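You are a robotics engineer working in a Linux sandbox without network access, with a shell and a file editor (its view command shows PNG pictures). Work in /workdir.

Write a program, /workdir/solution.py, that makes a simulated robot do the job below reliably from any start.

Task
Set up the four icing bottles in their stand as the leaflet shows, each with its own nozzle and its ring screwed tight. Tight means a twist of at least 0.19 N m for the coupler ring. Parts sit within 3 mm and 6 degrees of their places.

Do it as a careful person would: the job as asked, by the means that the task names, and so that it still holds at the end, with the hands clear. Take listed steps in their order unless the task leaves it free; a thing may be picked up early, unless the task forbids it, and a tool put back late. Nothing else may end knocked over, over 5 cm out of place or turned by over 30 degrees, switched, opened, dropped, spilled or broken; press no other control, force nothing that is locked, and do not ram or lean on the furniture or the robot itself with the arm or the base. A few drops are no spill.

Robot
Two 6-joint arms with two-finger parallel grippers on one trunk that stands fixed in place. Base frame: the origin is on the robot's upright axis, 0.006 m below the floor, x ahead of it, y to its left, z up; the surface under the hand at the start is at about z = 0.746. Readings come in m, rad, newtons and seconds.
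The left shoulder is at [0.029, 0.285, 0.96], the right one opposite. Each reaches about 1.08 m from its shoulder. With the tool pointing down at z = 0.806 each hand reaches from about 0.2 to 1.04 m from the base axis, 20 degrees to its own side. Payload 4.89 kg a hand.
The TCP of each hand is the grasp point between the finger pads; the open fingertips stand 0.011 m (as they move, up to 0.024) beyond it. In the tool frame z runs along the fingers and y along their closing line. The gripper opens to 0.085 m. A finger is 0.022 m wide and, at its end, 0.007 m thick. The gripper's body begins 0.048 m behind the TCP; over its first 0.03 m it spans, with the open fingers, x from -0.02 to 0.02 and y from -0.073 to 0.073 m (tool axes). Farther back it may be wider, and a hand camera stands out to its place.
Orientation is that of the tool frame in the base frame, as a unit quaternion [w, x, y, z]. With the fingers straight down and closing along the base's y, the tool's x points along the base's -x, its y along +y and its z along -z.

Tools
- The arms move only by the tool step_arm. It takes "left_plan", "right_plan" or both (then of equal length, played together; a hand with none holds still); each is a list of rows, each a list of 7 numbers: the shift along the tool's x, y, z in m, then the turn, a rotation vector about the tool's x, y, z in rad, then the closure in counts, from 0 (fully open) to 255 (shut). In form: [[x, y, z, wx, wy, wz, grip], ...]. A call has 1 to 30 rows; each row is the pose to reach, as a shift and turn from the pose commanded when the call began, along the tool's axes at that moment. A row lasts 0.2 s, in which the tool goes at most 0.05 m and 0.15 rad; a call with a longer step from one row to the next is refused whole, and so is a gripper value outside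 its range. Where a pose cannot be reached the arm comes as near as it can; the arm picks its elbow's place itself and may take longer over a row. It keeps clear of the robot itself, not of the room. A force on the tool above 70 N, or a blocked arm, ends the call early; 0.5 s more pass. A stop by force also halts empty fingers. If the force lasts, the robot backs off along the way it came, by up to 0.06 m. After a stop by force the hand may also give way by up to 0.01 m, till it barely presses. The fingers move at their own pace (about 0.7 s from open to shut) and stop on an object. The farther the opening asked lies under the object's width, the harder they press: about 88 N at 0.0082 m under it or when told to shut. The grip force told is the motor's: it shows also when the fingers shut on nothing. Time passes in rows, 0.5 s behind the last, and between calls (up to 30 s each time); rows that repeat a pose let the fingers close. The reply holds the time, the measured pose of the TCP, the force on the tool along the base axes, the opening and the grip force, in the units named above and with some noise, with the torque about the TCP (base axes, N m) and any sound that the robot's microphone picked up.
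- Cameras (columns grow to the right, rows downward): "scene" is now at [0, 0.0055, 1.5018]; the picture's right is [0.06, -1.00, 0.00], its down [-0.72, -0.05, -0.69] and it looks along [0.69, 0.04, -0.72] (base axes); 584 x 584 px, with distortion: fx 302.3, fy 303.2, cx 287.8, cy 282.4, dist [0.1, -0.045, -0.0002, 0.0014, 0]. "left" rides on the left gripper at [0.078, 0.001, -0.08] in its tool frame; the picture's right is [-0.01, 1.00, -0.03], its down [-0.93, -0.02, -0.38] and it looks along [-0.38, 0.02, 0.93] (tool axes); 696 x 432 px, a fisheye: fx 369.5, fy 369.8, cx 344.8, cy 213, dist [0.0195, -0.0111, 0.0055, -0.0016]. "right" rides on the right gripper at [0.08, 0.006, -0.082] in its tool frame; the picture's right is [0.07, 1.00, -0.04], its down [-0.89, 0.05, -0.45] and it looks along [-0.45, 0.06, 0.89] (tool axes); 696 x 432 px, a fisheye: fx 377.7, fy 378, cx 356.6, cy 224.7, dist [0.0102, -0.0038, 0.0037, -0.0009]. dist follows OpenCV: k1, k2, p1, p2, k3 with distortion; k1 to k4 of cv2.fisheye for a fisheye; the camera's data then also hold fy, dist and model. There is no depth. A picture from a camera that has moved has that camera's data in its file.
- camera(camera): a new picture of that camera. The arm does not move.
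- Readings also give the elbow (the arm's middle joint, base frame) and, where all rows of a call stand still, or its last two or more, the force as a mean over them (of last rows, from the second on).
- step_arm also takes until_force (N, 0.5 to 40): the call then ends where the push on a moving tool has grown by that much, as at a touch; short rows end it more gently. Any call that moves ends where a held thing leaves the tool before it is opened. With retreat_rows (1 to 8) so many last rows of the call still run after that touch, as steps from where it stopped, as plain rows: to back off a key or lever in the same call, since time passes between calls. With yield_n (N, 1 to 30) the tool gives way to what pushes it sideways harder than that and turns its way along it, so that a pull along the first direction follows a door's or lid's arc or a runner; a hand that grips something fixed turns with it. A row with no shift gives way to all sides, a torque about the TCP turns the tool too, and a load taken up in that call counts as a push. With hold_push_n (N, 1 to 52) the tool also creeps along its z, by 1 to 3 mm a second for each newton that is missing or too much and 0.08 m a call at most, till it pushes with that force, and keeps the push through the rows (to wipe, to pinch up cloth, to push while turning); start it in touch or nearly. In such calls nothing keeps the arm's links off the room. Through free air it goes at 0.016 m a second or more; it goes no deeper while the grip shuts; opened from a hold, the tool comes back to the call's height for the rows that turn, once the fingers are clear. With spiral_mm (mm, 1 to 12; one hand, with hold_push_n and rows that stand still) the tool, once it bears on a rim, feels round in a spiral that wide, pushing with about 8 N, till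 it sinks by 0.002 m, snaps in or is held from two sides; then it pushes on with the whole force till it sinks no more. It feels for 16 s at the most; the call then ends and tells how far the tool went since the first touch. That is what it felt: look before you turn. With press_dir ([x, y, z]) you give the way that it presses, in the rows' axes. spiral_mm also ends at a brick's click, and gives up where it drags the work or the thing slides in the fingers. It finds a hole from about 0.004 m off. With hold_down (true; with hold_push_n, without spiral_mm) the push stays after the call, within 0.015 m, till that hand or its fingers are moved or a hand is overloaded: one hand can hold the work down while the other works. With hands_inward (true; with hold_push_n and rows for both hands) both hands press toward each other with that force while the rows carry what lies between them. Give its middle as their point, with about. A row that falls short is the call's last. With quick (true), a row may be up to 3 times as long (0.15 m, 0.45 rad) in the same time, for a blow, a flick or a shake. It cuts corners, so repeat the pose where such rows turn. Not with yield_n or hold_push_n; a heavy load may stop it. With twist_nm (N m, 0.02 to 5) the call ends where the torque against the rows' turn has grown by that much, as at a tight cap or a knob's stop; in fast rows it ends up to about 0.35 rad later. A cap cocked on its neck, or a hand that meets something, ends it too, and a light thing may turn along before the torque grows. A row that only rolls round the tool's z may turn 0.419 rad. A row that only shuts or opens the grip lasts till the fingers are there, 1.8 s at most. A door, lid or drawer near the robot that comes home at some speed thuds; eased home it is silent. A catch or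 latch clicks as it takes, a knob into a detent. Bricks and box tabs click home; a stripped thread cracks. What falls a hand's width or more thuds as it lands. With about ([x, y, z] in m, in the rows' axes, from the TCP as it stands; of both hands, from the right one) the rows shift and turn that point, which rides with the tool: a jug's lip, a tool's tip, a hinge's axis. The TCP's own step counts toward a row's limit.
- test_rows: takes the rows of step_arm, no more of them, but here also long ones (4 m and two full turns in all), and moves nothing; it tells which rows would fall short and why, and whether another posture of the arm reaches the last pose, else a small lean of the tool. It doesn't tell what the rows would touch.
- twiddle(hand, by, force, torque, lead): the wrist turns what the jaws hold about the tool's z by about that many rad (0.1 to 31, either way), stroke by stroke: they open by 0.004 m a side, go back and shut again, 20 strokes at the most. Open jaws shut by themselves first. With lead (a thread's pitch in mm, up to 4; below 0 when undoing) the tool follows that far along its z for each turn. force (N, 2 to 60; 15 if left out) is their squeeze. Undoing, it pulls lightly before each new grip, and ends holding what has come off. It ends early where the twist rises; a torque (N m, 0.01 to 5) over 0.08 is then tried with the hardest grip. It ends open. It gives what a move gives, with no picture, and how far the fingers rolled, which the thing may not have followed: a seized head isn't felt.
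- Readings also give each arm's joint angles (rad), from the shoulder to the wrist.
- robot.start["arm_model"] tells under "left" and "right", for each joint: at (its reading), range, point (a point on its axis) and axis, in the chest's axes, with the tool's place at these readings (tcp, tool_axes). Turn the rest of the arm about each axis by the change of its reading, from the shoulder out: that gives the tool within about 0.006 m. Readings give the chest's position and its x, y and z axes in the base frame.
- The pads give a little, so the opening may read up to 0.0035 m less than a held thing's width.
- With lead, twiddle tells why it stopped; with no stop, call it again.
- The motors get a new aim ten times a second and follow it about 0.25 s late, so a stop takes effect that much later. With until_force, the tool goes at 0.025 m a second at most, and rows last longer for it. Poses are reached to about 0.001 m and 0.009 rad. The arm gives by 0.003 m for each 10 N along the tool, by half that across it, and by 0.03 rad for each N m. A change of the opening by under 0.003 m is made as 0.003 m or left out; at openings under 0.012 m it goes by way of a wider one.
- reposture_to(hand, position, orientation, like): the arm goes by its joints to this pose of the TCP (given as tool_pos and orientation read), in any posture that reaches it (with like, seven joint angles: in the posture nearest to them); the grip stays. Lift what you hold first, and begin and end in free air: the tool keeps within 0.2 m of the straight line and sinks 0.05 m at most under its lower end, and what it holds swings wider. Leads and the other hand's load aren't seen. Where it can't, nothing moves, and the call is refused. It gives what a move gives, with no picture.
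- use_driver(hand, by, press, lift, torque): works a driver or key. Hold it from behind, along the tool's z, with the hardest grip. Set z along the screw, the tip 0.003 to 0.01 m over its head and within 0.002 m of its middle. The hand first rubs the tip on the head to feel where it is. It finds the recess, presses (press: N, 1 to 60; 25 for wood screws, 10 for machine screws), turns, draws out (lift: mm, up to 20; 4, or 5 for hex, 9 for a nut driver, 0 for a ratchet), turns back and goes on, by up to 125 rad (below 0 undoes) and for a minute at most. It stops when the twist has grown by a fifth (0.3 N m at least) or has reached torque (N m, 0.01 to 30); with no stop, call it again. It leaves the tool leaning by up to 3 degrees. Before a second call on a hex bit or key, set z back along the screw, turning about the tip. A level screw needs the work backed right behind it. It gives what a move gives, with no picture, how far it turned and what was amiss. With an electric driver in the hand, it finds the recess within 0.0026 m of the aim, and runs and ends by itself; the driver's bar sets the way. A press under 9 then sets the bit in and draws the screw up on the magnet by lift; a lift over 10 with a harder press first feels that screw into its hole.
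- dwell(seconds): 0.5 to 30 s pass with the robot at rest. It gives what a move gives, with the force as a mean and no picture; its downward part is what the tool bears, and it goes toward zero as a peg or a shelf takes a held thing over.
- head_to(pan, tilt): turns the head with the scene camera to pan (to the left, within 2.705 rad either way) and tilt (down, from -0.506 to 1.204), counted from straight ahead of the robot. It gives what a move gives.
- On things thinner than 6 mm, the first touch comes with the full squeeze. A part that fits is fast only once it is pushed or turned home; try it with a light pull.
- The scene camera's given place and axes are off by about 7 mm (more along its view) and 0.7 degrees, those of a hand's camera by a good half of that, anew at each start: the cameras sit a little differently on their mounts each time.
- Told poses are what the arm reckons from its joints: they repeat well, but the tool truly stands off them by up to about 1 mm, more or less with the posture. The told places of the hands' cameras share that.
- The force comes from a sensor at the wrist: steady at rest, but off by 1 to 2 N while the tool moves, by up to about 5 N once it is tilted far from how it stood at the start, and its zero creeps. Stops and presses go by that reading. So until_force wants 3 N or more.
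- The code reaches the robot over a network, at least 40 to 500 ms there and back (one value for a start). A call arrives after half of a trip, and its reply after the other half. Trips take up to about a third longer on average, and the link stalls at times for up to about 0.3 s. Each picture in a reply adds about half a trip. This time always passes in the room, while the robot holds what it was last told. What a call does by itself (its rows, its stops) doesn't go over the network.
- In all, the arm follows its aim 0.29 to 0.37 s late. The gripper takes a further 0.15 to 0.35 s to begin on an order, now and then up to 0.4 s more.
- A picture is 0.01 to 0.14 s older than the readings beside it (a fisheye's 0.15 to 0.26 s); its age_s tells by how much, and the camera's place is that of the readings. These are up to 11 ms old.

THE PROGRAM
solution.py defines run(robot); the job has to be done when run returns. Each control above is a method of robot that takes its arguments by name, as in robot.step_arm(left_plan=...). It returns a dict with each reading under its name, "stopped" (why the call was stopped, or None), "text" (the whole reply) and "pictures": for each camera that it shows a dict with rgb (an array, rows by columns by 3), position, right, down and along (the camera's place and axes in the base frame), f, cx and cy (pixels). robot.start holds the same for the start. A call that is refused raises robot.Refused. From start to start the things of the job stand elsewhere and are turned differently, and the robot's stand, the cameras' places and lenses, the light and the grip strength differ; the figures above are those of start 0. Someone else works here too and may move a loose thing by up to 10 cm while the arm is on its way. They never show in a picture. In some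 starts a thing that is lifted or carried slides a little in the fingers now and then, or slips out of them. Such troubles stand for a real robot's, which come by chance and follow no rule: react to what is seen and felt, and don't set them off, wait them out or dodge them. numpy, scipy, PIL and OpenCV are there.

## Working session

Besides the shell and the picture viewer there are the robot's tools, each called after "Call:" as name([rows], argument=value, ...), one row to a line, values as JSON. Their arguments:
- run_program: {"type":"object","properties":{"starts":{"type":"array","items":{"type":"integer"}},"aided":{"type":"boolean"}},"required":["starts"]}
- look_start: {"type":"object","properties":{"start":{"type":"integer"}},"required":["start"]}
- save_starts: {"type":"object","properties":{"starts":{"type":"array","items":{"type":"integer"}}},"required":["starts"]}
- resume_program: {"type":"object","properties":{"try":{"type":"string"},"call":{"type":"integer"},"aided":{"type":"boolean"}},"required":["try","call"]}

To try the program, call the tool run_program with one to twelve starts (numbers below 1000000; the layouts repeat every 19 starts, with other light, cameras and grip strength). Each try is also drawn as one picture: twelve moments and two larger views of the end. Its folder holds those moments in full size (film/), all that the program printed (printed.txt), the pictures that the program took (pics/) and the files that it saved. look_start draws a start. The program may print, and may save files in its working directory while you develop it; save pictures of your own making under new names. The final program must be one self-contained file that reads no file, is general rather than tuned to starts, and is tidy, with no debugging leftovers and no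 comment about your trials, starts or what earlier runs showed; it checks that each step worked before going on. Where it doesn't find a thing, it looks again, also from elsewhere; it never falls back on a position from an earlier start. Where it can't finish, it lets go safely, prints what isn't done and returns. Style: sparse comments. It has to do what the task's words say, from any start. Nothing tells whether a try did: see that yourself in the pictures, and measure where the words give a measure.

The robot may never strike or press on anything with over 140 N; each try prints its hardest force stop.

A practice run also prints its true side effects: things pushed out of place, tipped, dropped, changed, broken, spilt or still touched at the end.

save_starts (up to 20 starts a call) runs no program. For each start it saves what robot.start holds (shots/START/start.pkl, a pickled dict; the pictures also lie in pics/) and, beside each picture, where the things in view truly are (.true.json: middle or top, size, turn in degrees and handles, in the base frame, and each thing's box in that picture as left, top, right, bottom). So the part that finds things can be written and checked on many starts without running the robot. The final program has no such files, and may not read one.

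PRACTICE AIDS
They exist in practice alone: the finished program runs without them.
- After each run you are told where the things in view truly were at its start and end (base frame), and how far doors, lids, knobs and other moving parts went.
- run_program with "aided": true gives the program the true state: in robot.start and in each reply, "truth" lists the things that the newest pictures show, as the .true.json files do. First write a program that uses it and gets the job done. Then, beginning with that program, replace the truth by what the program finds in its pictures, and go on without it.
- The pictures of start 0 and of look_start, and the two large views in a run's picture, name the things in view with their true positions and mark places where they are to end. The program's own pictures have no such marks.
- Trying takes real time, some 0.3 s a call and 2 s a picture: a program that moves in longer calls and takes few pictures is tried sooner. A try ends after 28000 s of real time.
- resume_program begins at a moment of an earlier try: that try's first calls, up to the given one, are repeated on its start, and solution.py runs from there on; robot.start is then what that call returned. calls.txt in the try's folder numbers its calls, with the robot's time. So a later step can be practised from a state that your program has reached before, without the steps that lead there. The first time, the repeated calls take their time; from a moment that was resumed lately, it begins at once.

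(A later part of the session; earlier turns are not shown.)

View /workdir/runs/002_start1/pics/000_scene.png

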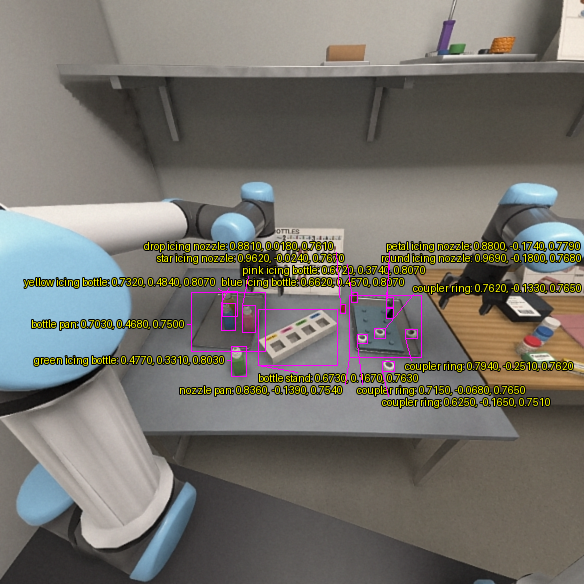

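```bash
cd /workdir; mkdir -p v; cat > survey.py <<'E'
import json,pickle,numpy as np,cv2
ims=[]
for s in range(19):
    th={}
    for c in ['scene','left','right']:
        for t in json.load(open(f'shots/{s}/pics/000_{c}.true.json'))['things']:
            th[(t['name'],tuple(t['centre']))]=t
    d=pickle.load(open(f'shots/{s}/start.pkl','rb'))
    print('---',s,d['left_tool_pos'],d['right_tool_pos'],d['text'].split('\n')[-1])
    for t in th.values():
        print('  ',t['name'],t['centre'],t['size'],t['yaw'],t['tilt'],t['foot_top_z'],{k:v for k,v in t.items() if k not in ('name','centre','size','yaw','tilt','foot_top_z','box')} or '')
    ims.append(d['pictures']['scene']['rgb'])
for k in range(0,19,4):
    g=ims[k:k+4]
    while len(g)<4: g.append(g[0]*0)
    g=[cv2.resize(i[130:450,60:524],None,fx=2,fy=2,interpolation=cv2.INTER_CUBIC) for i in g]
    cv2.imwrite(f'v/sc{k}.png',np.vstack([np.hstack(g[:2]),np.hstack(g[2:])])[...,::-1])
E
python3 survey.py
```

```text
--- 0 [0.5984, 0.1593, 1.089] [0.606, -0.2646, 1.1032] head pan, tilt: [0.063, 0.803]
   bottle stand [0.489, -0.035, 0.766] [0.3, 0.1, 0.04] -175.0 0 [0.746, 0.786] 
   blue icing bottle [0.58, 0.332, 0.81] [0.042, 0.042, 0.12] -76.0 0 [0.75, 0.87] 
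   green icing bottle [0.538, 0.391, 0.81] [0.042, 0.042, 0.12] -150.0 0 [0.75, 0.87] 
   pink icing bottle [0.729, 0.389, 0.81] [0.042, 0.042, 0.12] 75.0 0 [0.75, 0.87] 
   yellow icing bottle [0.749, 0.272, 0.81] [0.042, 0.042, 0.12] 98.0 0 [0.75, 0.87] 
   round icing nozzle [0.538, -0.168, 0.767] [0.026, 0.026, 0.042] -40.0 0 [0.746, 0.788] 
   star icing nozzle [0.664, -0.17, 0.78] [0.026, 0.026, 0.04] 157.0 0 [0.76, 0.8] 
   petal icing nozzle [0.684, -0.246, 0.782] [0.026, 0.026, 0.044] 176.0 0 [0.76, 0.804] 
   drop icing nozzle [0.757, -0.36, 0.768] [0.026, 0.026, 0.036] -145.0 0 [0.75, 0.786] 
   coupler ring [0.513, -0.213, 0.768] [0.036, 0.036, 0.016] -108.0 0 [0.76, 0.776] 
   coupler ring [0.498, -0.349, 0.754] [0.036, 0.036, 0.016] -82.0 0 [0.746, 0.762] 
   coupler ring [0.603, -0.371, 0.758] [0.036, 0.036, 0.016] -98.0 0 [0.75, 0.766] 
   coupler ring [0.59, -0.301, 0.768] [0.036, 0.036, 0.016] 13.0 0 [0.76, 0.776] 
   nozzle pan [0.678, -0.276, 0.757] [0.23, 0.32, 0.023] -79.0 0 [0.746, 0.769] 
   bottle pan [0.663, 0.345, 0.753] [0.23, 0.32, 0.014] -82.0 0 [0.746, 0.76] 
--- 1 [0.5881, 0.2555, 1.0291] [0.6285, -0.2814, 1.0459] head pan, tilt: [0.253, 0.696]
   bottle stand [0.673, 0.167, 0.763] [0.3, 0.1, 0.04] 139.0 0 [0.743, 0.783] 
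   blue icing bottle [0.662, 0.457, 0.807] [0.042, 0.042, 0.12] 32.0 0 [0.747, 0.867] 
   green icing bottle [0.477, 0.331, 0.803] [0.042, 0.042, 0.12] 119.0 0 [0.743, 0.863] 
   pink icing bottle [0.672, 0.374, 0.807] [0.042, 0.042, 0.12] -160.0 0 [0.747, 0.867] 
   yellow icing bottle [0.732, 0.484, 0.807] [0.042, 0.042, 0.12] 134.0 0 [0.747, 0.867] 
   round icing nozzle [0.969, -0.18, 0.768] [0.026, 0.026, 0.042] 38.0 0 [0.747, 0.789] 
   star icing nozzle [0.962, -0.024, 0.767] [0.026, 0.026, 0.04] -12.0 0 [0.747, 0.787] 
   petal icing nozzle [0.88, -0.174, 0.779] [0.026, 0.026, 0.044] -170.0 0 [0.757, 0.801] 
   drop icing nozzle [0.881, 0.018, 0.761] [0.026, 0.026, 0.036] -111.0 0 [0.743, 0.779] 
   coupler ring [0.794, -0.251, 0.762] [0.036, 0.036, 0.016] -91.0 26 [0.746, 0.778] 
   coupler ring [0.762, -0.133, 0.765] [0.036, 0.036, 0.016] 92.0 0 [0.757, 0.773] 
   coupler ring [0.715, -0.068, 0.765] [0.036, 0.036, 0.016] 30.0 0 [0.757, 0.773] 
   coupler ring [0.625, -0.165, 0.751] [0.036, 0.036, 0.016] -3.0 0 [0.743, 0.759] 
   bottle pan [0.703, 0.468, 0.75] [0.23, 0.32, 0.014] -81.0 0 [0.743, 0.757] 
   nozzle pan [0.836, -0.139, 0.754] [0.23, 0.32, 0.023] -81.0 0 [0.743, 0.766] 
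--- 2 [0.5548, 0.0815, 1.0842] [0.5753, -0.4268, 1.0784] head pan, tilt: [-0.08, 0.853]
   bottle stand [0.575, -0.025, 0.755] [0.3, 0.1, 0.04] -70.0 0 [0.735, 0.775] 
   blue icing bottle [0.727, 0.238, 0.799] [0.042, 0.042, 0.12] 169.0 0 [0.739, 0.859] 
   green icing bottle [0.561, 0.213, 0.795] [0.042, 0.042, 0.12] -118.0 0 [0.735, 0.855] 
   pink icing bottle [0.883, 0.348, 0.799] [0.042, 0.042, 0.12] -56.0 0 [0.739, 0.859] 
   yellow icing bottle [0.846, 0.213, 0.799] [0.042, 0.042, 0.12] 127.0 0 [0.739, 0.859] 
   round icing nozzle [0.797, -0.429, 0.747] [0.026, 0.026, 0.042] 142.0 107 [0.726, 0.769] 
   star icing nozzle [0.639, -0.447, 0.753] [0.026, 0.026, 0.04] 1.0 86 [0.736, 0.771] 
   petal icing nozzle [0.722, -0.435, 0.753] [0.026, 0.026, 0.044] -12.0 88 [0.736, 0.77] 
   drop icing nozzle [0.796, -0.355, 0.757] [0.026, 0.026, 0.036] 98.0 0 [0.739, 0.775] 
   coupler ring [0.559, -0.457, 0.755] [0.036, 0.036, 0.016] -169.0 32 [0.737, 0.774] 
   coupler ring [0.54, -0.326, 0.757] [0.036, 0.036, 0.016] 3.0 0 [0.749, 0.765] 
   coupler ring [0.542, -0.261, 0.757] [0.036, 0.036, 0.016] 82.0 0 [0.749, 0.765] 
   coupler ring [0.474, -0.335, 0.743] [0.036, 0.036, 0.016] -164.0 0 [0.735, 0.751] 
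   nozzle pan [0.687, -0.354, 0.747] [0.23, 0.32, 0.023] -92.0 0 [0.735, 0.758] 
--- 3 [0.5822, 0.1718, 1.0805] [0.5085, -0.2356, 1.075] head pan, tilt: [0.098, 0.836]
   bottle stand [0.5, 0.084, 0.768] [0.3, 0.1, 0.04] 87.0 0 [0.748, 0.788] 
   blue icing bottle [0.771, 0.482, 0.812] [0.042, 0.042, 0.12] -177.0 0 [0.752, 0.872] 
   green icing bottle [0.654, 0.508, 0.812] [0.042, 0.042, 0.12] 67.0 0 [0.752, 0.872] 
   pink icing bottle [0.667, 0.393, 0.812] [0.042, 0.042, 0.12] 5.0 0 [0.752, 0.872] 
   yellow icing bottle [0.833, 0.423, 0.812] [0.042, 0.042, 0.12] 10.0 0 [0.752, 0.872] 
   round icing nozzle [0.699, -0.127, 0.769] [0.026, 0.026, 0.042] 46.0 0 [0.748, 0.79] 
   star icing nozzle [0.799, -0.298, 0.761] [0.026, 0.026, 0.04] 88.0 102 [0.739, 0.784] 
   petal icing nozzle [0.781, -0.344, 0.761] [0.026, 0.026, 0.044] -52.0 103 [0.74, 0.781] 
   drop icing nozzle [0.811, -0.134, 0.758] [0.026, 0.026, 0.036] -159.0 101 [0.739, 0.777] 
   coupler ring [0.646, -0.281, 0.77] [0.036, 0.036, 0.016] -27.0 0 [0.762, 0.778] 
   coupler ring [0.556, -0.315, 0.76] [0.036, 0.036, 0.016] 150.0 0 [0.752, 0.768] 
   coupler ring [0.58, -0.206, 0.77] [0.036, 0.036, 0.016] -102.0 0 [0.762, 0.778] 
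   coupler ring [0.485, -0.235, 0.756] [0.036, 0.036, 0.016] 22.0 0 [0.748, 0.764] 
   nozzle pan [0.687, -0.256, 0.76] [0.23, 0.32, 0.023] -100.0 0 [0.748, 0.771] 
   bottle pan [0.74, 0.416, 0.755] [0.23, 0.32, 0.014] -94.0 0 [0.748, 0.762] 
--- 4 [0.6439, 0.3603, 1.0932] [0.5346, -0.168, 1.0106] head pan, tilt: [0.209, 0.656]
   bottle stand [0.662, 0.19, 0.761] [0.3, 0.1, 0.04] 6.0 0 [0.741, 0.781] 
   blue icing bottle [0.624, 0.428, 0.805] [0.042, 0.042, 0.12] 100.0 0 [0.745, 0.865] 
   green icing bottle [0.525, 0.39, 0.801] [0.042, 0.042, 0.12] 7.0 0 [0.741, 0.861] 
   pink icing bottle [0.845, 0.495, 0.805] [0.042, 0.042, 0.12] 141.0 0 [0.745, 0.865] 
   yellow icing bottle [0.777, 0.583, 0.805] [0.042, 0.042, 0.12] 102.0 0 [0.745, 0.865] 
   round icing nozzle [0.947, -0.171, 0.758] [0.026, 0.026, 0.042] 29.0 91 [0.741, 0.774] 
   star icing nozzle [0.737, -0.052, 0.775] [0.026, 0.026, 0.04] -4.0 0 [0.755, 0.795] 
   petal icing nozzle [0.856, -0.246, 0.777] [0.026, 0.026, 0.044] 176.0 0 [0.755, 0.799] 
   drop icing nozzle [0.878, -0.137, 0.773] [0.026, 0.026, 0.036] 120.0 0 [0.755, 0.791] 
   coupler ring [0.627, -0.101, 0.756] [0.036, 0.036, 0.016] 8.0 27 [0.739, 0.774] 
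   coupler ring [0.785, -0.144, 0.763] [0.036, 0.036, 0.016] -51.0 0 [0.755, 0.771] 
   coupler ring [0.703, -0.13, 0.763] [0.036, 0.036, 0.016] -137.0 0 [0.755, 0.771] 
   coupler ring [0.661, -0.227, 0.749] [0.036, 0.036, 0.016] -35.0 0 [0.741, 0.757] 
   nozzle pan [0.832, -0.129, 0.753] [0.23, 0.32, 0.023] -62.0 0 [0.741, 0.764] 
   bottle pan [0.724, 0.511, 0.748] [0.23, 0.32, 0.014] -73.0 0 [0.741, 0.755] 
--- 5 [0.6058, 0.1383, 1.0955] [0.676, -0.3408, 1.0904] head pan, tilt: [0.101, 0.899]
   bottle stand [0.519, 0.07, 0.762] [0.3, 0.1, 0.04] -67.0 0 [0.742, 0.782] 
   blue icing bottle [0.567, 0.463, 0.806] [0.042, 0.042, 0.12] 152.0 0 [0.746, 0.866] 
   green icing bottle [0.7, 0.379, 0.806] [0.042, 0.042, 0.12] -3.0 0 [0.746, 0.866] 
   pink icing bottle [0.641, 0.414, 0.806] [0.042, 0.042, 0.12] 48.0 0 [0.746, 0.866] 
   yellow icing bottle [0.538, 0.402, 0.806] [0.042, 0.042, 0.12] 154.0 0 [0.746, 0.866] 
   round icing nozzle [0.661, -0.139, 0.777] [0.026, 0.026, 0.042] 144.0 0 [0.756, 0.798] 
   star icing nozzle [0.747, -0.146, 0.766] [0.026, 0.026, 0.04] 23.0 0 [0.746, 0.786] 
   petal icing nozzle [0.692, -0.19, 0.778] [0.026, 0.026, 0.044] 6.0 0 [0.756, 0.8] 
   drop icing nozzle [0.6, -0.165, 0.774] [0.026, 0.026, 0.036] 48.0 0 [0.756, 0.792] 
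   coupler ring [0.578, -0.36, 0.759] [0.036, 0.036, 0.016] 107.0 17 [0.746, 0.772] 
   coupler ring [0.42, -0.223, 0.75] [0.036, 0.036, 0.016] 10.0 0 [0.742, 0.758] 
   coupler ring [0.547, -0.292, 0.764] [0.036, 0.036, 0.016] 75.0 0 [0.756, 0.772] 
   coupler ring [0.456, -0.322, 0.75] [0.036, 0.036, 0.016] -43.0 0 [0.742, 0.758] 
   nozzle pan [0.648, -0.239, 0.754] [0.23, 0.32, 0.023] -73.0 0 [0.742, 0.765] 
   leaflet [0.936, 0.065, 0.875] [0.42, 0.193, 0.265] -90.0 0 [0.742, 1.007] 
   bottle pan [0.628, 0.387, 0.749] [0.23, 0.32, 0.014] -96.0 0 [0.742, 0.756] 
--- 6 [0.5356, 0.1658, 1.0798] [0.6887, -0.3704, 1.0318] head pan, tilt: [-0.052, 0.827]
   bottle stand [0.634, -0.04, 0.751] [0.3, 0.1, 0.04] -54.0 0 [0.731, 0.771] 
   blue icing bottle [0.627, 0.369, 0.795] [0.042, 0.042, 0.12] 162.0 0 [0.735, 0.855] 
   green icing bottle [0.829, 0.206, 0.795] [0.042, 0.042, 0.12] 156.0 0 [0.735, 0.855] 
   pink icing bottle [0.842, 0.279, 0.795] [0.042, 0.042, 0.12] 68.0 0 [0.735, 0.855] 
   yellow icing bottle [0.512, 0.208, 0.791] [0.042, 0.042, 0.12] 60.0 0 [0.731, 0.851] 
   round icing nozzle [0.771, -0.343, 0.766] [0.026, 0.026, 0.042] -31.0 0 [0.745, 0.787] 
   star icing nozzle [0.718, -0.317, 0.765] [0.026, 0.026, 0.04] -61.0 0 [0.745, 0.785] 
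   petal icing nozzle [0.777, -0.412, 0.757] [0.026, 0.026, 0.044] -112.0 0 [0.735, 0.779] 
   drop icing nozzle [0.735, -0.445, 0.763] [0.026, 0.026, 0.036] 103.0 0 [0.745, 0.781] 
   coupler ring [0.482, -0.269, 0.739] [0.036, 0.036, 0.016] 142.0 0 [0.731, 0.747] 
   coupler ring [0.533, -0.453, 0.748] [0.036, 0.036, 0.016] 71.0 18 [0.734, 0.761] 
   coupler ring [0.587, -0.425, 0.753] [0.036, 0.036, 0.016] -142.0 0 [0.745, 0.761] 
   coupler ring [0.591, -0.324, 0.753] [0.036, 0.036, 0.016] 127.0 0 [0.745, 0.761] 
   nozzle pan [0.673, -0.382, 0.742] [0.23, 0.32, 0.023] -100.0 0 [0.731, 0.754] 
   leaflet [0.98, -0.198, 0.863] [0.42, 0.193, 0.265] -92.0 0 [0.731, 0.996] 
   bottle pan [0.73, 0.285, 0.738] [0.23, 0.32, 0.014] -96.0 0 [0.731, 0.745] 
--- 7 [0.6311, 0.1865, 1.0601] [0.6178, -0.3214, 1.0377] head pan, tilt: [0.086, 0.915]
   bottle stand [0.619, 0.081, 0.761] [0.3, 0.1, 0.04] 8.0 0 [0.741, 0.781] 
   blue icing bottle [0.848, 0.3, 0.805] [0.042, 0.042, 0.12] -102.0 0 [0.745, 0.865] 
   green icing bottle [0.577, 0.485, 0.801] [0.042, 0.042, 0.12] -8.0 0 [0.741, 0.861] 
   pink icing bottle [0.738, 0.375, 0.805] [0.042, 0.042, 0.12] -139.0 0 [0.745, 0.865] 
   yellow icing bottle [0.438, 0.329, 0.801] [0.042, 0.042, 0.12] 66.0 0 [0.741, 0.861] 
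   round icing nozzle [0.679, -0.15, 0.776] [0.026, 0.026, 0.042] -151.0 0 [0.755, 0.797] 
   star icing nozzle [0.8, -0.201, 0.765] [0.026, 0.026, 0.04] 99.0 0 [0.745, 0.785] 
   petal icing nozzle [0.756, -0.109, 0.75] [0.026, 0.026, 0.044] 170.0 103 [0.727, 0.773] 
   drop icing nozzle [0.663, -0.347, 0.763] [0.026, 0.026, 0.036] 96.0 0 [0.745, 0.781] 
   coupler ring [0.476, -0.118, 0.749] [0.036, 0.036, 0.016] 138.0 0 [0.741, 0.757] 
   coupler ring [0.477, -0.212, 0.749] [0.036, 0.036, 0.016] -100.0 0 [0.741, 0.757] 
   coupler ring [0.553, -0.189, 0.763] [0.036, 0.036, 0.016] 87.0 0 [0.755, 0.771] 
   coupler ring [0.536, -0.315, 0.761] [0.036, 0.036, 0.016] -176.0 29 [0.743, 0.778] 
   nozzle pan [0.661, -0.261, 0.752] [0.23, 0.32, 0.023] -96.0 0 [0.741, 0.764] 
   bottle pan [0.756, 0.389, 0.748] [0.23, 0.32, 0.014] -100.0 0 [0.741, 0.755] 
--- 8 [0.5335, 0.1714, 1.0088] [0.6005, -0.3315, 1.055] head pan, tilt: [0.117, 0.822]
   bottle stand [0.575, 0.07, 0.768] [0.3, 0.1, 0.04] -69.0 0 [0.748, 0.788] 
   blue icing bottle [0.813, 0.369, 0.812] [0.042, 0.042, 0.12] 164.0 0 [0.752, 0.872] 
   green icing bottle [0.485, 0.282, 0.808] [0.042, 0.042, 0.12] -74.0 0 [0.748, 0.868] 
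   pink icing bottle [0.677, 0.364, 0.812] [0.042, 0.042, 0.12] -16.0 0 [0.752, 0.872] 
   yellow icing bottle [0.593, 0.408, 0.812] [0.042, 0.042, 0.12] -130.0 0 [0.752, 0.872] 
   round icing nozzle [0.812, -0.091, 0.769] [0.026, 0.026, 0.042] 99.0 0 [0.748, 0.79] 
   star icing nozzle [0.806, -0.328, 0.761] [0.026, 0.026, 0.04] -170.0 102 [0.741, 0.781] 
   petal icing nozzle [0.739, -0.11, 0.77] [0.026, 0.026, 0.044] 176.0 0 [0.748, 0.792] 
   drop icing nozzle [0.807, -0.258, 0.78] [0.026, 0.026, 0.036] 5.0 0 [0.762, 0.798] 
   coupler ring [0.711, -0.315, 0.77] [0.036, 0.036, 0.016] -85.0 0 [0.762, 0.778] 
   coupler ring [0.598, -0.295, 0.756] [0.036, 0.036, 0.016] 175.0 0 [0.748, 0.764] 
   coupler ring [0.621, -0.223, 0.77] [0.036, 0.036, 0.016] -97.0 0 [0.762, 0.778] 
   coupler ring [0.672, -0.175, 0.77] [0.036, 0.036, 0.016] -112.0 0 [0.762, 0.778] 
   nozzle pan [0.778, -0.249, 0.76] [0.23, 0.32, 0.023] -77.0 0 [0.748, 0.771] 
   bottle pan [0.678, 0.409, 0.755] [0.23, 0.32, 0.014] -79.0 0 [0.748, 0.762] 
--- 9 [0.597, 0.0876, 1.0514] [0.4817, -0.412, 1.0663] head pan, tilt: [-0.091, 0.822]
   bottle stand [0.626, -0.1, 0.763] [0.3, 0.1, 0.04] 32.0 0 [0.743, 0.783] 
   blue icing bottle [0.759, 0.32, 0.807] [0.042, 0.042, 0.12] -22.0 0 [0.747, 0.867] 
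   green icing bottle [0.607, 0.352, 0.807] [0.042, 0.042, 0.12] -176.0 0 [0.747, 0.867] 
   pink icing bottle [0.866, 0.267, 0.807] [0.042, 0.042, 0.12] -171.0 0 [0.747, 0.867] 
   yellow icing bottle [0.523, 0.221, 0.803] [0.042, 0.042, 0.12] 148.0 0 [0.743, 0.863] 
   round icing nozzle [0.706, -0.508, 0.768] [0.026, 0.026, 0.042] -32.0 0 [0.747, 0.789] 
   star icing nozzle [0.72, -0.396, 0.777] [0.026, 0.026, 0.04] -154.0 0 [0.757, 0.797] 
   petal icing nozzle [0.747, -0.43, 0.756] [0.026, 0.026, 0.044] 82.0 103 [0.735, 0.776] 
   drop icing nozzle [0.723, -0.267, 0.753] [0.026, 0.026, 0.036] -15.0 101 [0.731, 0.775] 
   coupler ring [0.597, -0.37, 0.765] [0.036, 0.036, 0.016] -80.0 0 [0.757, 0.773] 
   coupler ring [0.457, -0.296, 0.751] [0.036, 0.036, 0.016] -26.0 0 [0.743, 0.759] 
   coupler ring [0.5, -0.478, 0.755] [0.036, 0.036, 0.016] -23.0 0 [0.747, 0.763] 
   coupler ring [0.485, -0.389, 0.765] [0.036, 0.036, 0.016] 37.0 0 [0.757, 0.773] 
   nozzle pan [0.631, -0.401, 0.754] [0.23, 0.32, 0.023] -97.0 0 [0.743, 0.766] 
   bottle pan [0.728, 0.286, 0.75] [0.23, 0.32, 0.014] -84.0 0 [0.743, 0.757] 
--- 10 [0.512, 0.2273, 1.0214] [0.5657, -0.2791, 1.0898] head pan, tilt: [0.063, 0.791]
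   bottle stand [0.687, 0.107, 0.769] [0.3, 0.1, 0.04] -9.0 0 [0.749, 0.789] 
   blue icing bottle [0.689, 0.407, 0.813] [0.042, 0.042, 0.12] -68.0 0 [0.753, 0.873] 
   green icing bottle [0.871, 0.499, 0.813] [0.042, 0.042, 0.12] -67.0 0 [0.753, 0.873] 
   pink icing bottle [0.715, 0.463, 0.813] [0.042, 0.042, 0.12] -121.0 0 [0.753, 0.873] 
   yellow icing bottle [0.543, 0.298, 0.809] [0.042, 0.042, 0.12] 78.0 0 [0.749, 0.869] 
   round icing nozzle [0.896, -0.144, 0.784] [0.026, 0.026, 0.042] 156.0 0 [0.763, 0.805] 
   star icing nozzle [0.842, -0.224, 0.783] [0.026, 0.026, 0.04] -35.0 0 [0.763, 0.803] 
   petal icing nozzle [0.797, -0.33, 0.767] [0.026, 0.026, 0.044] -178.0 87 [0.747, 0.787] 
   drop icing nozzle [0.925, -0.188, 0.771] [0.026, 0.026, 0.036] 157.0 0 [0.753, 0.789] 
   coupler ring [0.725, -0.24, 0.771] [0.036, 0.036, 0.016] -13.0 0 [0.763, 0.779] 
   coupler ring [0.694, -0.14, 0.771] [0.036, 0.036, 0.016] -88.0 0 [0.763, 0.779] 
   coupler ring [0.655, -0.229, 0.771] [0.036, 0.036, 0.016] -115.0 0 [0.763, 0.779] 
   coupler ring [0.732, -0.312, 0.761] [0.036, 0.036, 0.016] 131.0 0 [0.753, 0.769] 
   nozzle pan [0.81, -0.237, 0.761] [0.23, 0.32, 0.023] -93.0 0 [0.749, 0.772] 
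   bottle pan [0.751, 0.438, 0.756] [0.23, 0.32, 0.014] -86.0 0 [0.749, 0.763] 
--- 11 [0.555, 0.0789, 1.0567] [0.5095, -0.315, 1.0589] head pan, tilt: [-0.038, 0.853]
   bottle stand [0.594, -0.031, 0.755] [0.3, 0.1, 0.04] 143.0 0 [0.735, 0.775] 
   blue icing bottle [0.736, 0.192, 0.799] [0.042, 0.042, 0.12] 105.0 0 [0.739, 0.859] 
   green icing bottle [0.669, 0.256, 0.799] [0.042, 0.042, 0.12] -141.0 0 [0.739, 0.859] 
   pink icing bottle [0.534, 0.214, 0.799] [0.042, 0.042, 0.12] 55.0 0 [0.739, 0.859] 
   yellow icing bottle [0.611, 0.289, 0.799] [0.042, 0.042, 0.12] -138.0 0 [0.739, 0.859] 
   round icing nozzle [0.793, -0.232, 0.756] [0.026, 0.026, 0.042] -71.0 0 [0.735, 0.777] 
   star icing nozzle [0.67, -0.266, 0.769] [0.026, 0.026, 0.04] -163.0 0 [0.749, 0.789] 
   petal icing nozzle [0.784, -0.464, 0.748] [0.026, 0.026, 0.044] 1.0 103 [0.725, 0.771] 
   drop icing nozzle [0.831, -0.421, 0.749] [0.026, 0.026, 0.036] -92.0 101 [0.729, 0.768] 
   coupler ring [0.497, -0.272, 0.743] [0.036, 0.036, 0.016] -143.0 0 [0.735, 0.751] 
   coupler ring [0.601, -0.433, 0.753] [0.036, 0.036, 0.016] -145.0 20 [0.736, 0.769] 
   coupler ring [0.591, -0.261, 0.757] [0.036, 0.036, 0.016] 34.0 0 [0.749, 0.765] 
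   coupler ring [0.509, -0.405, 0.743] [0.036, 0.036, 0.016] -7.0 0 [0.735, 0.751] 
   bottle pan [0.651, 0.22, 0.742] [0.23, 0.32, 0.014] -95.0 0 [0.735, 0.749] 
   nozzle pan [0.704, -0.37, 0.747] [0.23, 0.32, 0.023] -96.0 0 [0.735, 0.758] 
--- 12 [0.548, 0.118, 1.0223] [0.653, -0.4396, 1.092] head pan, tilt: [0.056, 0.805]
   bottle stand [0.651, 0.037, 0.767] [0.3, 0.1, 0.04] 23.0 0 [0.747, 0.787] 
   blue icing bottle [0.864, 0.298, 0.811] [0.042, 0.042, 0.12] -3.0 0 [0.751, 0.871] 
   green icing bottle [0.812, 0.417, 0.811] [0.042, 0.042, 0.12] 114.0 0 [0.751, 0.871] 
   pink icing bottle [0.698, 0.357, 0.811] [0.042, 0.042, 0.12] 149.0 0 [0.751, 0.871] 
   yellow icing bottle [0.531, 0.398, 0.807] [0.042, 0.042, 0.12] -179.0 0 [0.747, 0.867] 
   round icing nozzle [0.879, -0.19, 0.772] [0.026, 0.026, 0.042] -122.0 0 [0.751, 0.793] 
   star icing nozzle [0.759, -0.165, 0.781] [0.026, 0.026, 0.04] -176.0 0 [0.761, 0.801] 
   petal icing nozzle [0.641, -0.166, 0.783] [0.026, 0.026, 0.044] -139.0 0 [0.761, 0.805] 
   drop icing nozzle [0.824, -0.268, 0.779] [0.026, 0.026, 0.036] -82.0 0 [0.761, 0.797] 
   coupler ring [0.686, -0.359, 0.759] [0.036, 0.036, 0.016] -116.0 0 [0.751, 0.767] 
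   coupler ring [0.626, -0.34, 0.759] [0.036, 0.036, 0.016] 172.0 0 [0.751, 0.767] 
   coupler ring [0.558, -0.263, 0.755] [0.036, 0.036, 0.016] -110.0 0 [0.747, 0.763] 
   coupler ring [0.538, -0.325, 0.755] [0.036, 0.036, 0.016] 88.0 0 [0.747, 0.763] 
   nozzle pan [0.745, -0.27, 0.758] [0.23, 0.32, 0.023] -95.0 0 [0.747, 0.77] 
   bottle pan [0.766, 0.333, 0.754] [0.23, 0.32, 0.014] -74.0 0 [0.747, 0.761] 
   sprinkles jar [0.608, -0.734, 0.781] [0.044, 0.044, 0.069] -124.0 0 [0.747, 0.816] 
--- 13 [0.5424, 0.1414, 1.0889] [0.5475, -0.2697, 1.0763] head pan, tilt: [0.005, 0.894]
   bottle stand [0.558, 0.072, 0.76] [0.3, 0.1, 0.04] 2.0 0 [0.74, 0.78] 
   blue icing bottle [0.685, 0.267, 0.804] [0.042, 0.042, 0.12] -66.0 0 [0.744, 0.864] 
   green icing bottle [0.616, 0.405, 0.804] [0.042, 0.042, 0.12] -57.0 0 [0.744, 0.864] 
   pink icing bottle [0.769, 0.358, 0.804] [0.042, 0.042, 0.12] -113.0 0 [0.744, 0.864] 
   yellow icing bottle [0.615, 0.269, 0.804] [0.042, 0.042, 0.12] -56.0 0 [0.744, 0.864] 
   round icing nozzle [0.783, -0.376, 0.752] [0.026, 0.026, 0.042] 173.0 107 [0.728, 0.776] 
   star icing nozzle [0.733, -0.236, 0.774] [0.026, 0.026, 0.04] -116.0 0 [0.754, 0.794] 
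   petal icing nozzle [0.843, -0.335, 0.766] [0.026, 0.026, 0.044] -74.0 0 [0.744, 0.788] 
   drop icing nozzle [0.826, -0.191, 0.754] [0.026, 0.026, 0.036] 94.0 101 [0.735, 0.773] 
   coupler ring [0.619, -0.224, 0.762] [0.036, 0.036, 0.016] 88.0 0 [0.754, 0.77] 
   coupler ring [0.522, -0.334, 0.748] [0.036, 0.036, 0.016] -43.0 0 [0.74, 0.756] 
   coupler ring [0.567, -0.228, 0.762] [0.036, 0.036, 0.016] 91.0 0 [0.754, 0.77] 
   coupler ring [0.621, -0.392, 0.752] [0.036, 0.036, 0.016] 172.0 0 [0.744, 0.76] 
   nozzle pan [0.713, -0.295, 0.752] [0.23, 0.32, 0.023] -82.0 0 [0.74, 0.763] 
   bottle pan [0.671, 0.352, 0.747] [0.23, 0.32, 0.014] -89.0 0 [0.74, 0.754] 
--- 14 [0.5466, 0.1232, 1.0401] [0.5222, -0.3644, 1.0051] head pan, tilt: [0.065, 0.817]
   bottle stand [0.681, -0.008, 0.755] [0.3, 0.1, 0.04] -5.0 0 [0.735, 0.775] 
   blue icing bottle [0.744, 0.247, 0.799] [0.042, 0.042, 0.12] 105.0 0 [0.739, 0.859] 
   green icing bottle [0.595, 0.332, 0.799] [0.042, 0.042, 0.12] 170.0 0 [0.739, 0.859] 
   pink icing bottle [0.624, 0.426, 0.799] [0.042, 0.042, 0.12] 171.0 0 [0.739, 0.859] 
   yellow icing bottle [0.814, 0.245, 0.799] [0.042, 0.042, 0.12] 20.0 0 [0.739, 0.859] 
   round icing nozzle [0.721, -0.323, 0.77] [0.026, 0.026, 0.042] 83.0 0 [0.749, 0.791] 
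   star icing nozzle [0.826, -0.399, 0.748] [0.026, 0.026, 0.04] 179.0 102 [0.728, 0.768] 
   petal icing nozzle [0.756, -0.208, 0.771] [0.026, 0.026, 0.044] 54.0 0 [0.749, 0.793] 
   drop icing nozzle [0.872, -0.276, 0.757] [0.026, 0.026, 0.036] 153.0 0 [0.739, 0.775] 
   coupler ring [0.631, -0.299, 0.757] [0.036, 0.036, 0.016] -170.0 0 [0.749, 0.765] 
   coupler ring [0.682, -0.404, 0.747] [0.036, 0.036, 0.016] 99.0 0 [0.739, 0.755] 
   coupler ring [0.539, -0.331, 0.743] [0.036, 0.036, 0.016] -169.0 0 [0.735, 0.751] 
   coupler ring [0.587, -0.199, 0.743] [0.036, 0.036, 0.016] -56.0 0 [0.735, 0.751] 
   nozzle pan [0.74, -0.317, 0.747] [0.23, 0.32, 0.023] -84.0 0 [0.735, 0.758] 
   bottle pan [0.713, 0.327, 0.742] [0.23, 0.32, 0.014] -117.0 0 [0.735, 0.749] 
--- 15 [0.612, 0.1978, 1.0324] [0.5787, -0.2578, 1.0672] head pan, tilt: [0.019, 0.866]
   bottle stand [0.724, 0.056, 0.766] [0.3, 0.1, 0.04] -177.0 0 [0.746, 0.786] 
   blue icing bottle [0.787, 0.466, 0.81] [0.042, 0.042, 0.12] 147.0 0 [0.75, 0.87] 
   green icing bottle [0.844, 0.35, 0.81] [0.042, 0.042, 0.12] -106.0 0 [0.75, 0.87] 
   pink icing bottle [0.638, 0.358, 0.81] [0.042, 0.042, 0.12] 130.0 0 [0.75, 0.87] 
   yellow icing bottle [0.701, 0.335, 0.81] [0.042, 0.042, 0.12] 127.0 0 [0.75, 0.87] 
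   round icing nozzle [0.958, -0.205, 0.771] [0.026, 0.026, 0.042] -78.0 0 [0.75, 0.792] 
   star icing nozzle [0.936, -0.151, 0.77] [0.026, 0.026, 0.04] 33.0 0 [0.75, 0.79] 
   petal icing nozzle [0.858, -0.084, 0.755] [0.026, 0.026, 0.044] -12.0 103 [0.732, 0.778] 
   drop icing nozzle [0.966, -0.308, 0.768] [0.026, 0.026, 0.036] -13.0 0 [0.75, 0.786] 
   coupler ring [0.612, -0.172, 0.754] [0.036, 0.036, 0.016] 15.0 0 [0.746, 0.762] 
   coupler ring [0.677, -0.232, 0.768] [0.036, 0.036, 0.016] -48.0 0 [0.76, 0.776] 
   coupler ring [0.725, -0.2, 0.768] [0.036, 0.036, 0.016] -28.0 0 [0.76, 0.776] 
   coupler ring [0.673, -0.347, 0.768] [0.036, 0.036, 0.016] -54.0 0 [0.76, 0.776] 
   bottle pan [0.75, 0.409, 0.753] [0.23, 0.32, 0.014] -76.0 0 [0.746, 0.76] 
   nozzle pan [0.821, -0.238, 0.758] [0.23, 0.32, 0.023] -87.0 0 [0.746, 0.769] 
--- 16 [0.5501, 0.1076, 1.0663] [0.5782, -0.4165, 1.079] head pan, tilt: [-0.017, 0.981]
   bottle stand [0.575, -0.053, 0.761] [0.3, 0.1, 0.04] 29.0 0 [0.741, 0.781] 
   blue icing bottle [0.766, 0.258, 0.805] [0.042, 0.042, 0.12] -13.0 0 [0.745, 0.865] 
   green icing bottle [0.608, 0.396, 0.805] [0.042, 0.042, 0.12] 0.0 0 [0.745, 0.865] 
   pink icing bottle [0.617, 0.317, 0.805] [0.042, 0.042, 0.12] 10.0 0 [0.745, 0.865] 
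   yellow icing bottle [0.719, 0.418, 0.805] [0.042, 0.042, 0.12] 17.0 0 [0.745, 0.865] 
   round icing nozzle [0.836, -0.374, 0.766] [0.026, 0.026, 0.042] 70.0 0 [0.745, 0.787] 
   star icing nozzle [0.685, -0.258, 0.775] [0.026, 0.026, 0.04] 38.0 0 [0.755, 0.795] 
   petal icing nozzle [0.829, -0.263, 0.767] [0.026, 0.026, 0.044] 29.0 0 [0.745, 0.789] 
   drop icing nozzle [0.751, -0.42, 0.763] [0.026, 0.026, 0.036] -163.0 0 [0.745, 0.781] 
   coupler ring [0.492, -0.313, 0.749] [0.036, 0.036, 0.016] -164.0 0 [0.741, 0.757] 
   coupler ring [0.542, -0.268, 0.763] [0.036, 0.036, 0.016] -52.0 0 [0.755, 0.771] 
   coupler ring [0.577, -0.448, 0.763] [0.036, 0.036, 0.016] -8.0 0 [0.755, 0.771] 
   coupler ring [0.674, -0.441, 0.76] [0.036, 0.036, 0.016] -97.0 27 [0.743, 0.777] 
   nozzle pan [0.712, -0.33, 0.753] [0.23, 0.32, 0.023] -82.0 0 [0.741, 0.764] 
   bottle pan [0.73, 0.34, 0.748] [0.23, 0.32, 0.014] -106.0 0 [0.741, 0.755] 
   sprinkles jar [0.563, -0.733, 0.776] [0.044, 0.044, 0.069] -89.0 0 [0.741, 0.81] 
--- 17 [0.59, 0.2355, 1.0697] [0.6288, -0.1909, 1.0788] head pan, tilt: [0.117, 0.899]
   bottle stand [0.51, 0.167, 0.764] [0.3, 0.1, 0.04] 9.0 0 [0.744, 0.784] 
   blue icing bottle [0.545, 0.491, 0.808] [0.042, 0.042, 0.12] -71.0 0 [0.748, 0.868] 
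   green icing bottle [0.744, 0.326, 0.808] [0.042, 0.042, 0.12] -37.0 0 [0.748, 0.868] 
   pink icing bottle [0.625, 0.356, 0.808] [0.042, 0.042, 0.12] 11.0 0 [0.748, 0.868] 
   yellow icing bottle [0.327, 0.354, 0.804] [0.042, 0.042, 0.12] -33.0 0 [0.744, 0.864] 
   round icing nozzle [0.788, -0.264, 0.769] [0.026, 0.026, 0.042] -48.0 0 [0.748, 0.79] 
   star icing nozzle [0.789, -0.16, 0.757] [0.026, 0.026, 0.04] -97.0 102 [0.734, 0.779] 
   petal icing nozzle [0.631, -0.091, 0.766] [0.026, 0.026, 0.044] 52.0 0 [0.744, 0.788] 
   drop icing nozzle [0.674, -0.206, 0.776] [0.026, 0.026, 0.036] 131.0 0 [0.758, 0.794] 
   coupler ring [0.55, -0.173, 0.766] [0.036, 0.036, 0.016] 155.0 0 [0.758, 0.774] 
   coupler ring [0.608, -0.2, 0.766] [0.036, 0.036, 0.016] -69.0 0 [0.758, 0.774] 
   coupler ring [0.502, -0.308, 0.76] [0.036, 0.036, 0.016] 106.0 31 [0.742, 0.778] 
   coupler ring [0.612, -0.319, 0.761] [0.036, 0.036, 0.016] 29.0 18 [0.746, 0.776] 
   nozzle pan [0.667, -0.218, 0.755] [0.23, 0.32, 0.023] -85.0 0 [0.744, 0.767] 
   bottle pan [0.63, 0.393, 0.751] [0.23, 0.32, 0.014] -106.0 0 [0.744, 0.758] 
   leaflet [0.938, 0.122, 0.876] [0.42, 0.193, 0.265] -86.0 0 [0.744, 1.009] 
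--- 18 [0.5466, 0.1244, 1.0746] [0.6013, -0.3008, 1.0384] head pan, tilt: [0.058, 0.761]
   bottle stand [0.695, 0.076, 0.75] [0.3, 0.1, 0.04] 170.0 0 [0.73, 0.77] 
   blue icing bottle [0.809, 0.413, 0.794] [0.042, 0.042, 0.12] -148.0 0 [0.734, 0.854] 
   green icing bottle [0.501, 0.311, 0.79] [0.042, 0.042, 0.12] 96.0 0 [0.73, 0.85] 
   pink icing bottle [0.871, 0.447, 0.794] [0.042, 0.042, 0.12] -18.0 0 [0.734, 0.854] 
   yellow icing bottle [0.745, 0.396, 0.794] [0.042, 0.042, 0.12] 122.0 0 [0.734, 0.854] 
   round icing nozzle [0.806, -0.323, 0.747] [0.026, 0.026, 0.042] 2.0 90 [0.731, 0.763] 
   star icing nozzle [0.824, -0.287, 0.764] [0.026, 0.026, 0.04] -107.0 0 [0.744, 0.784] 
   petal icing nozzle [0.746, -0.214, 0.766] [0.026, 0.026, 0.044] 16.0 0 [0.744, 0.788] 
   drop icing nozzle [0.921, -0.281, 0.752] [0.026, 0.026, 0.036] 71.0 0 [0.734, 0.77] 
   coupler ring [0.571, -0.318, 0.738] [0.036, 0.036, 0.016] 161.0 0 [0.73, 0.746] 
   coupler ring [0.682, -0.142, 0.752] [0.036, 0.036, 0.016] -21.0 0 [0.744, 0.76] 
   coupler ring [0.62, -0.165, 0.752] [0.036, 0.036, 0.016] 147.0 0 [0.744, 0.76] 
   coupler ring [0.675, -0.361, 0.75] [0.036, 0.036, 0.016] -82.0 29 [0.734, 0.766] 
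   nozzle pan [0.777, -0.247, 0.742] [0.23, 0.32, 0.023] -85.0 0 [0.73, 0.753] 
```

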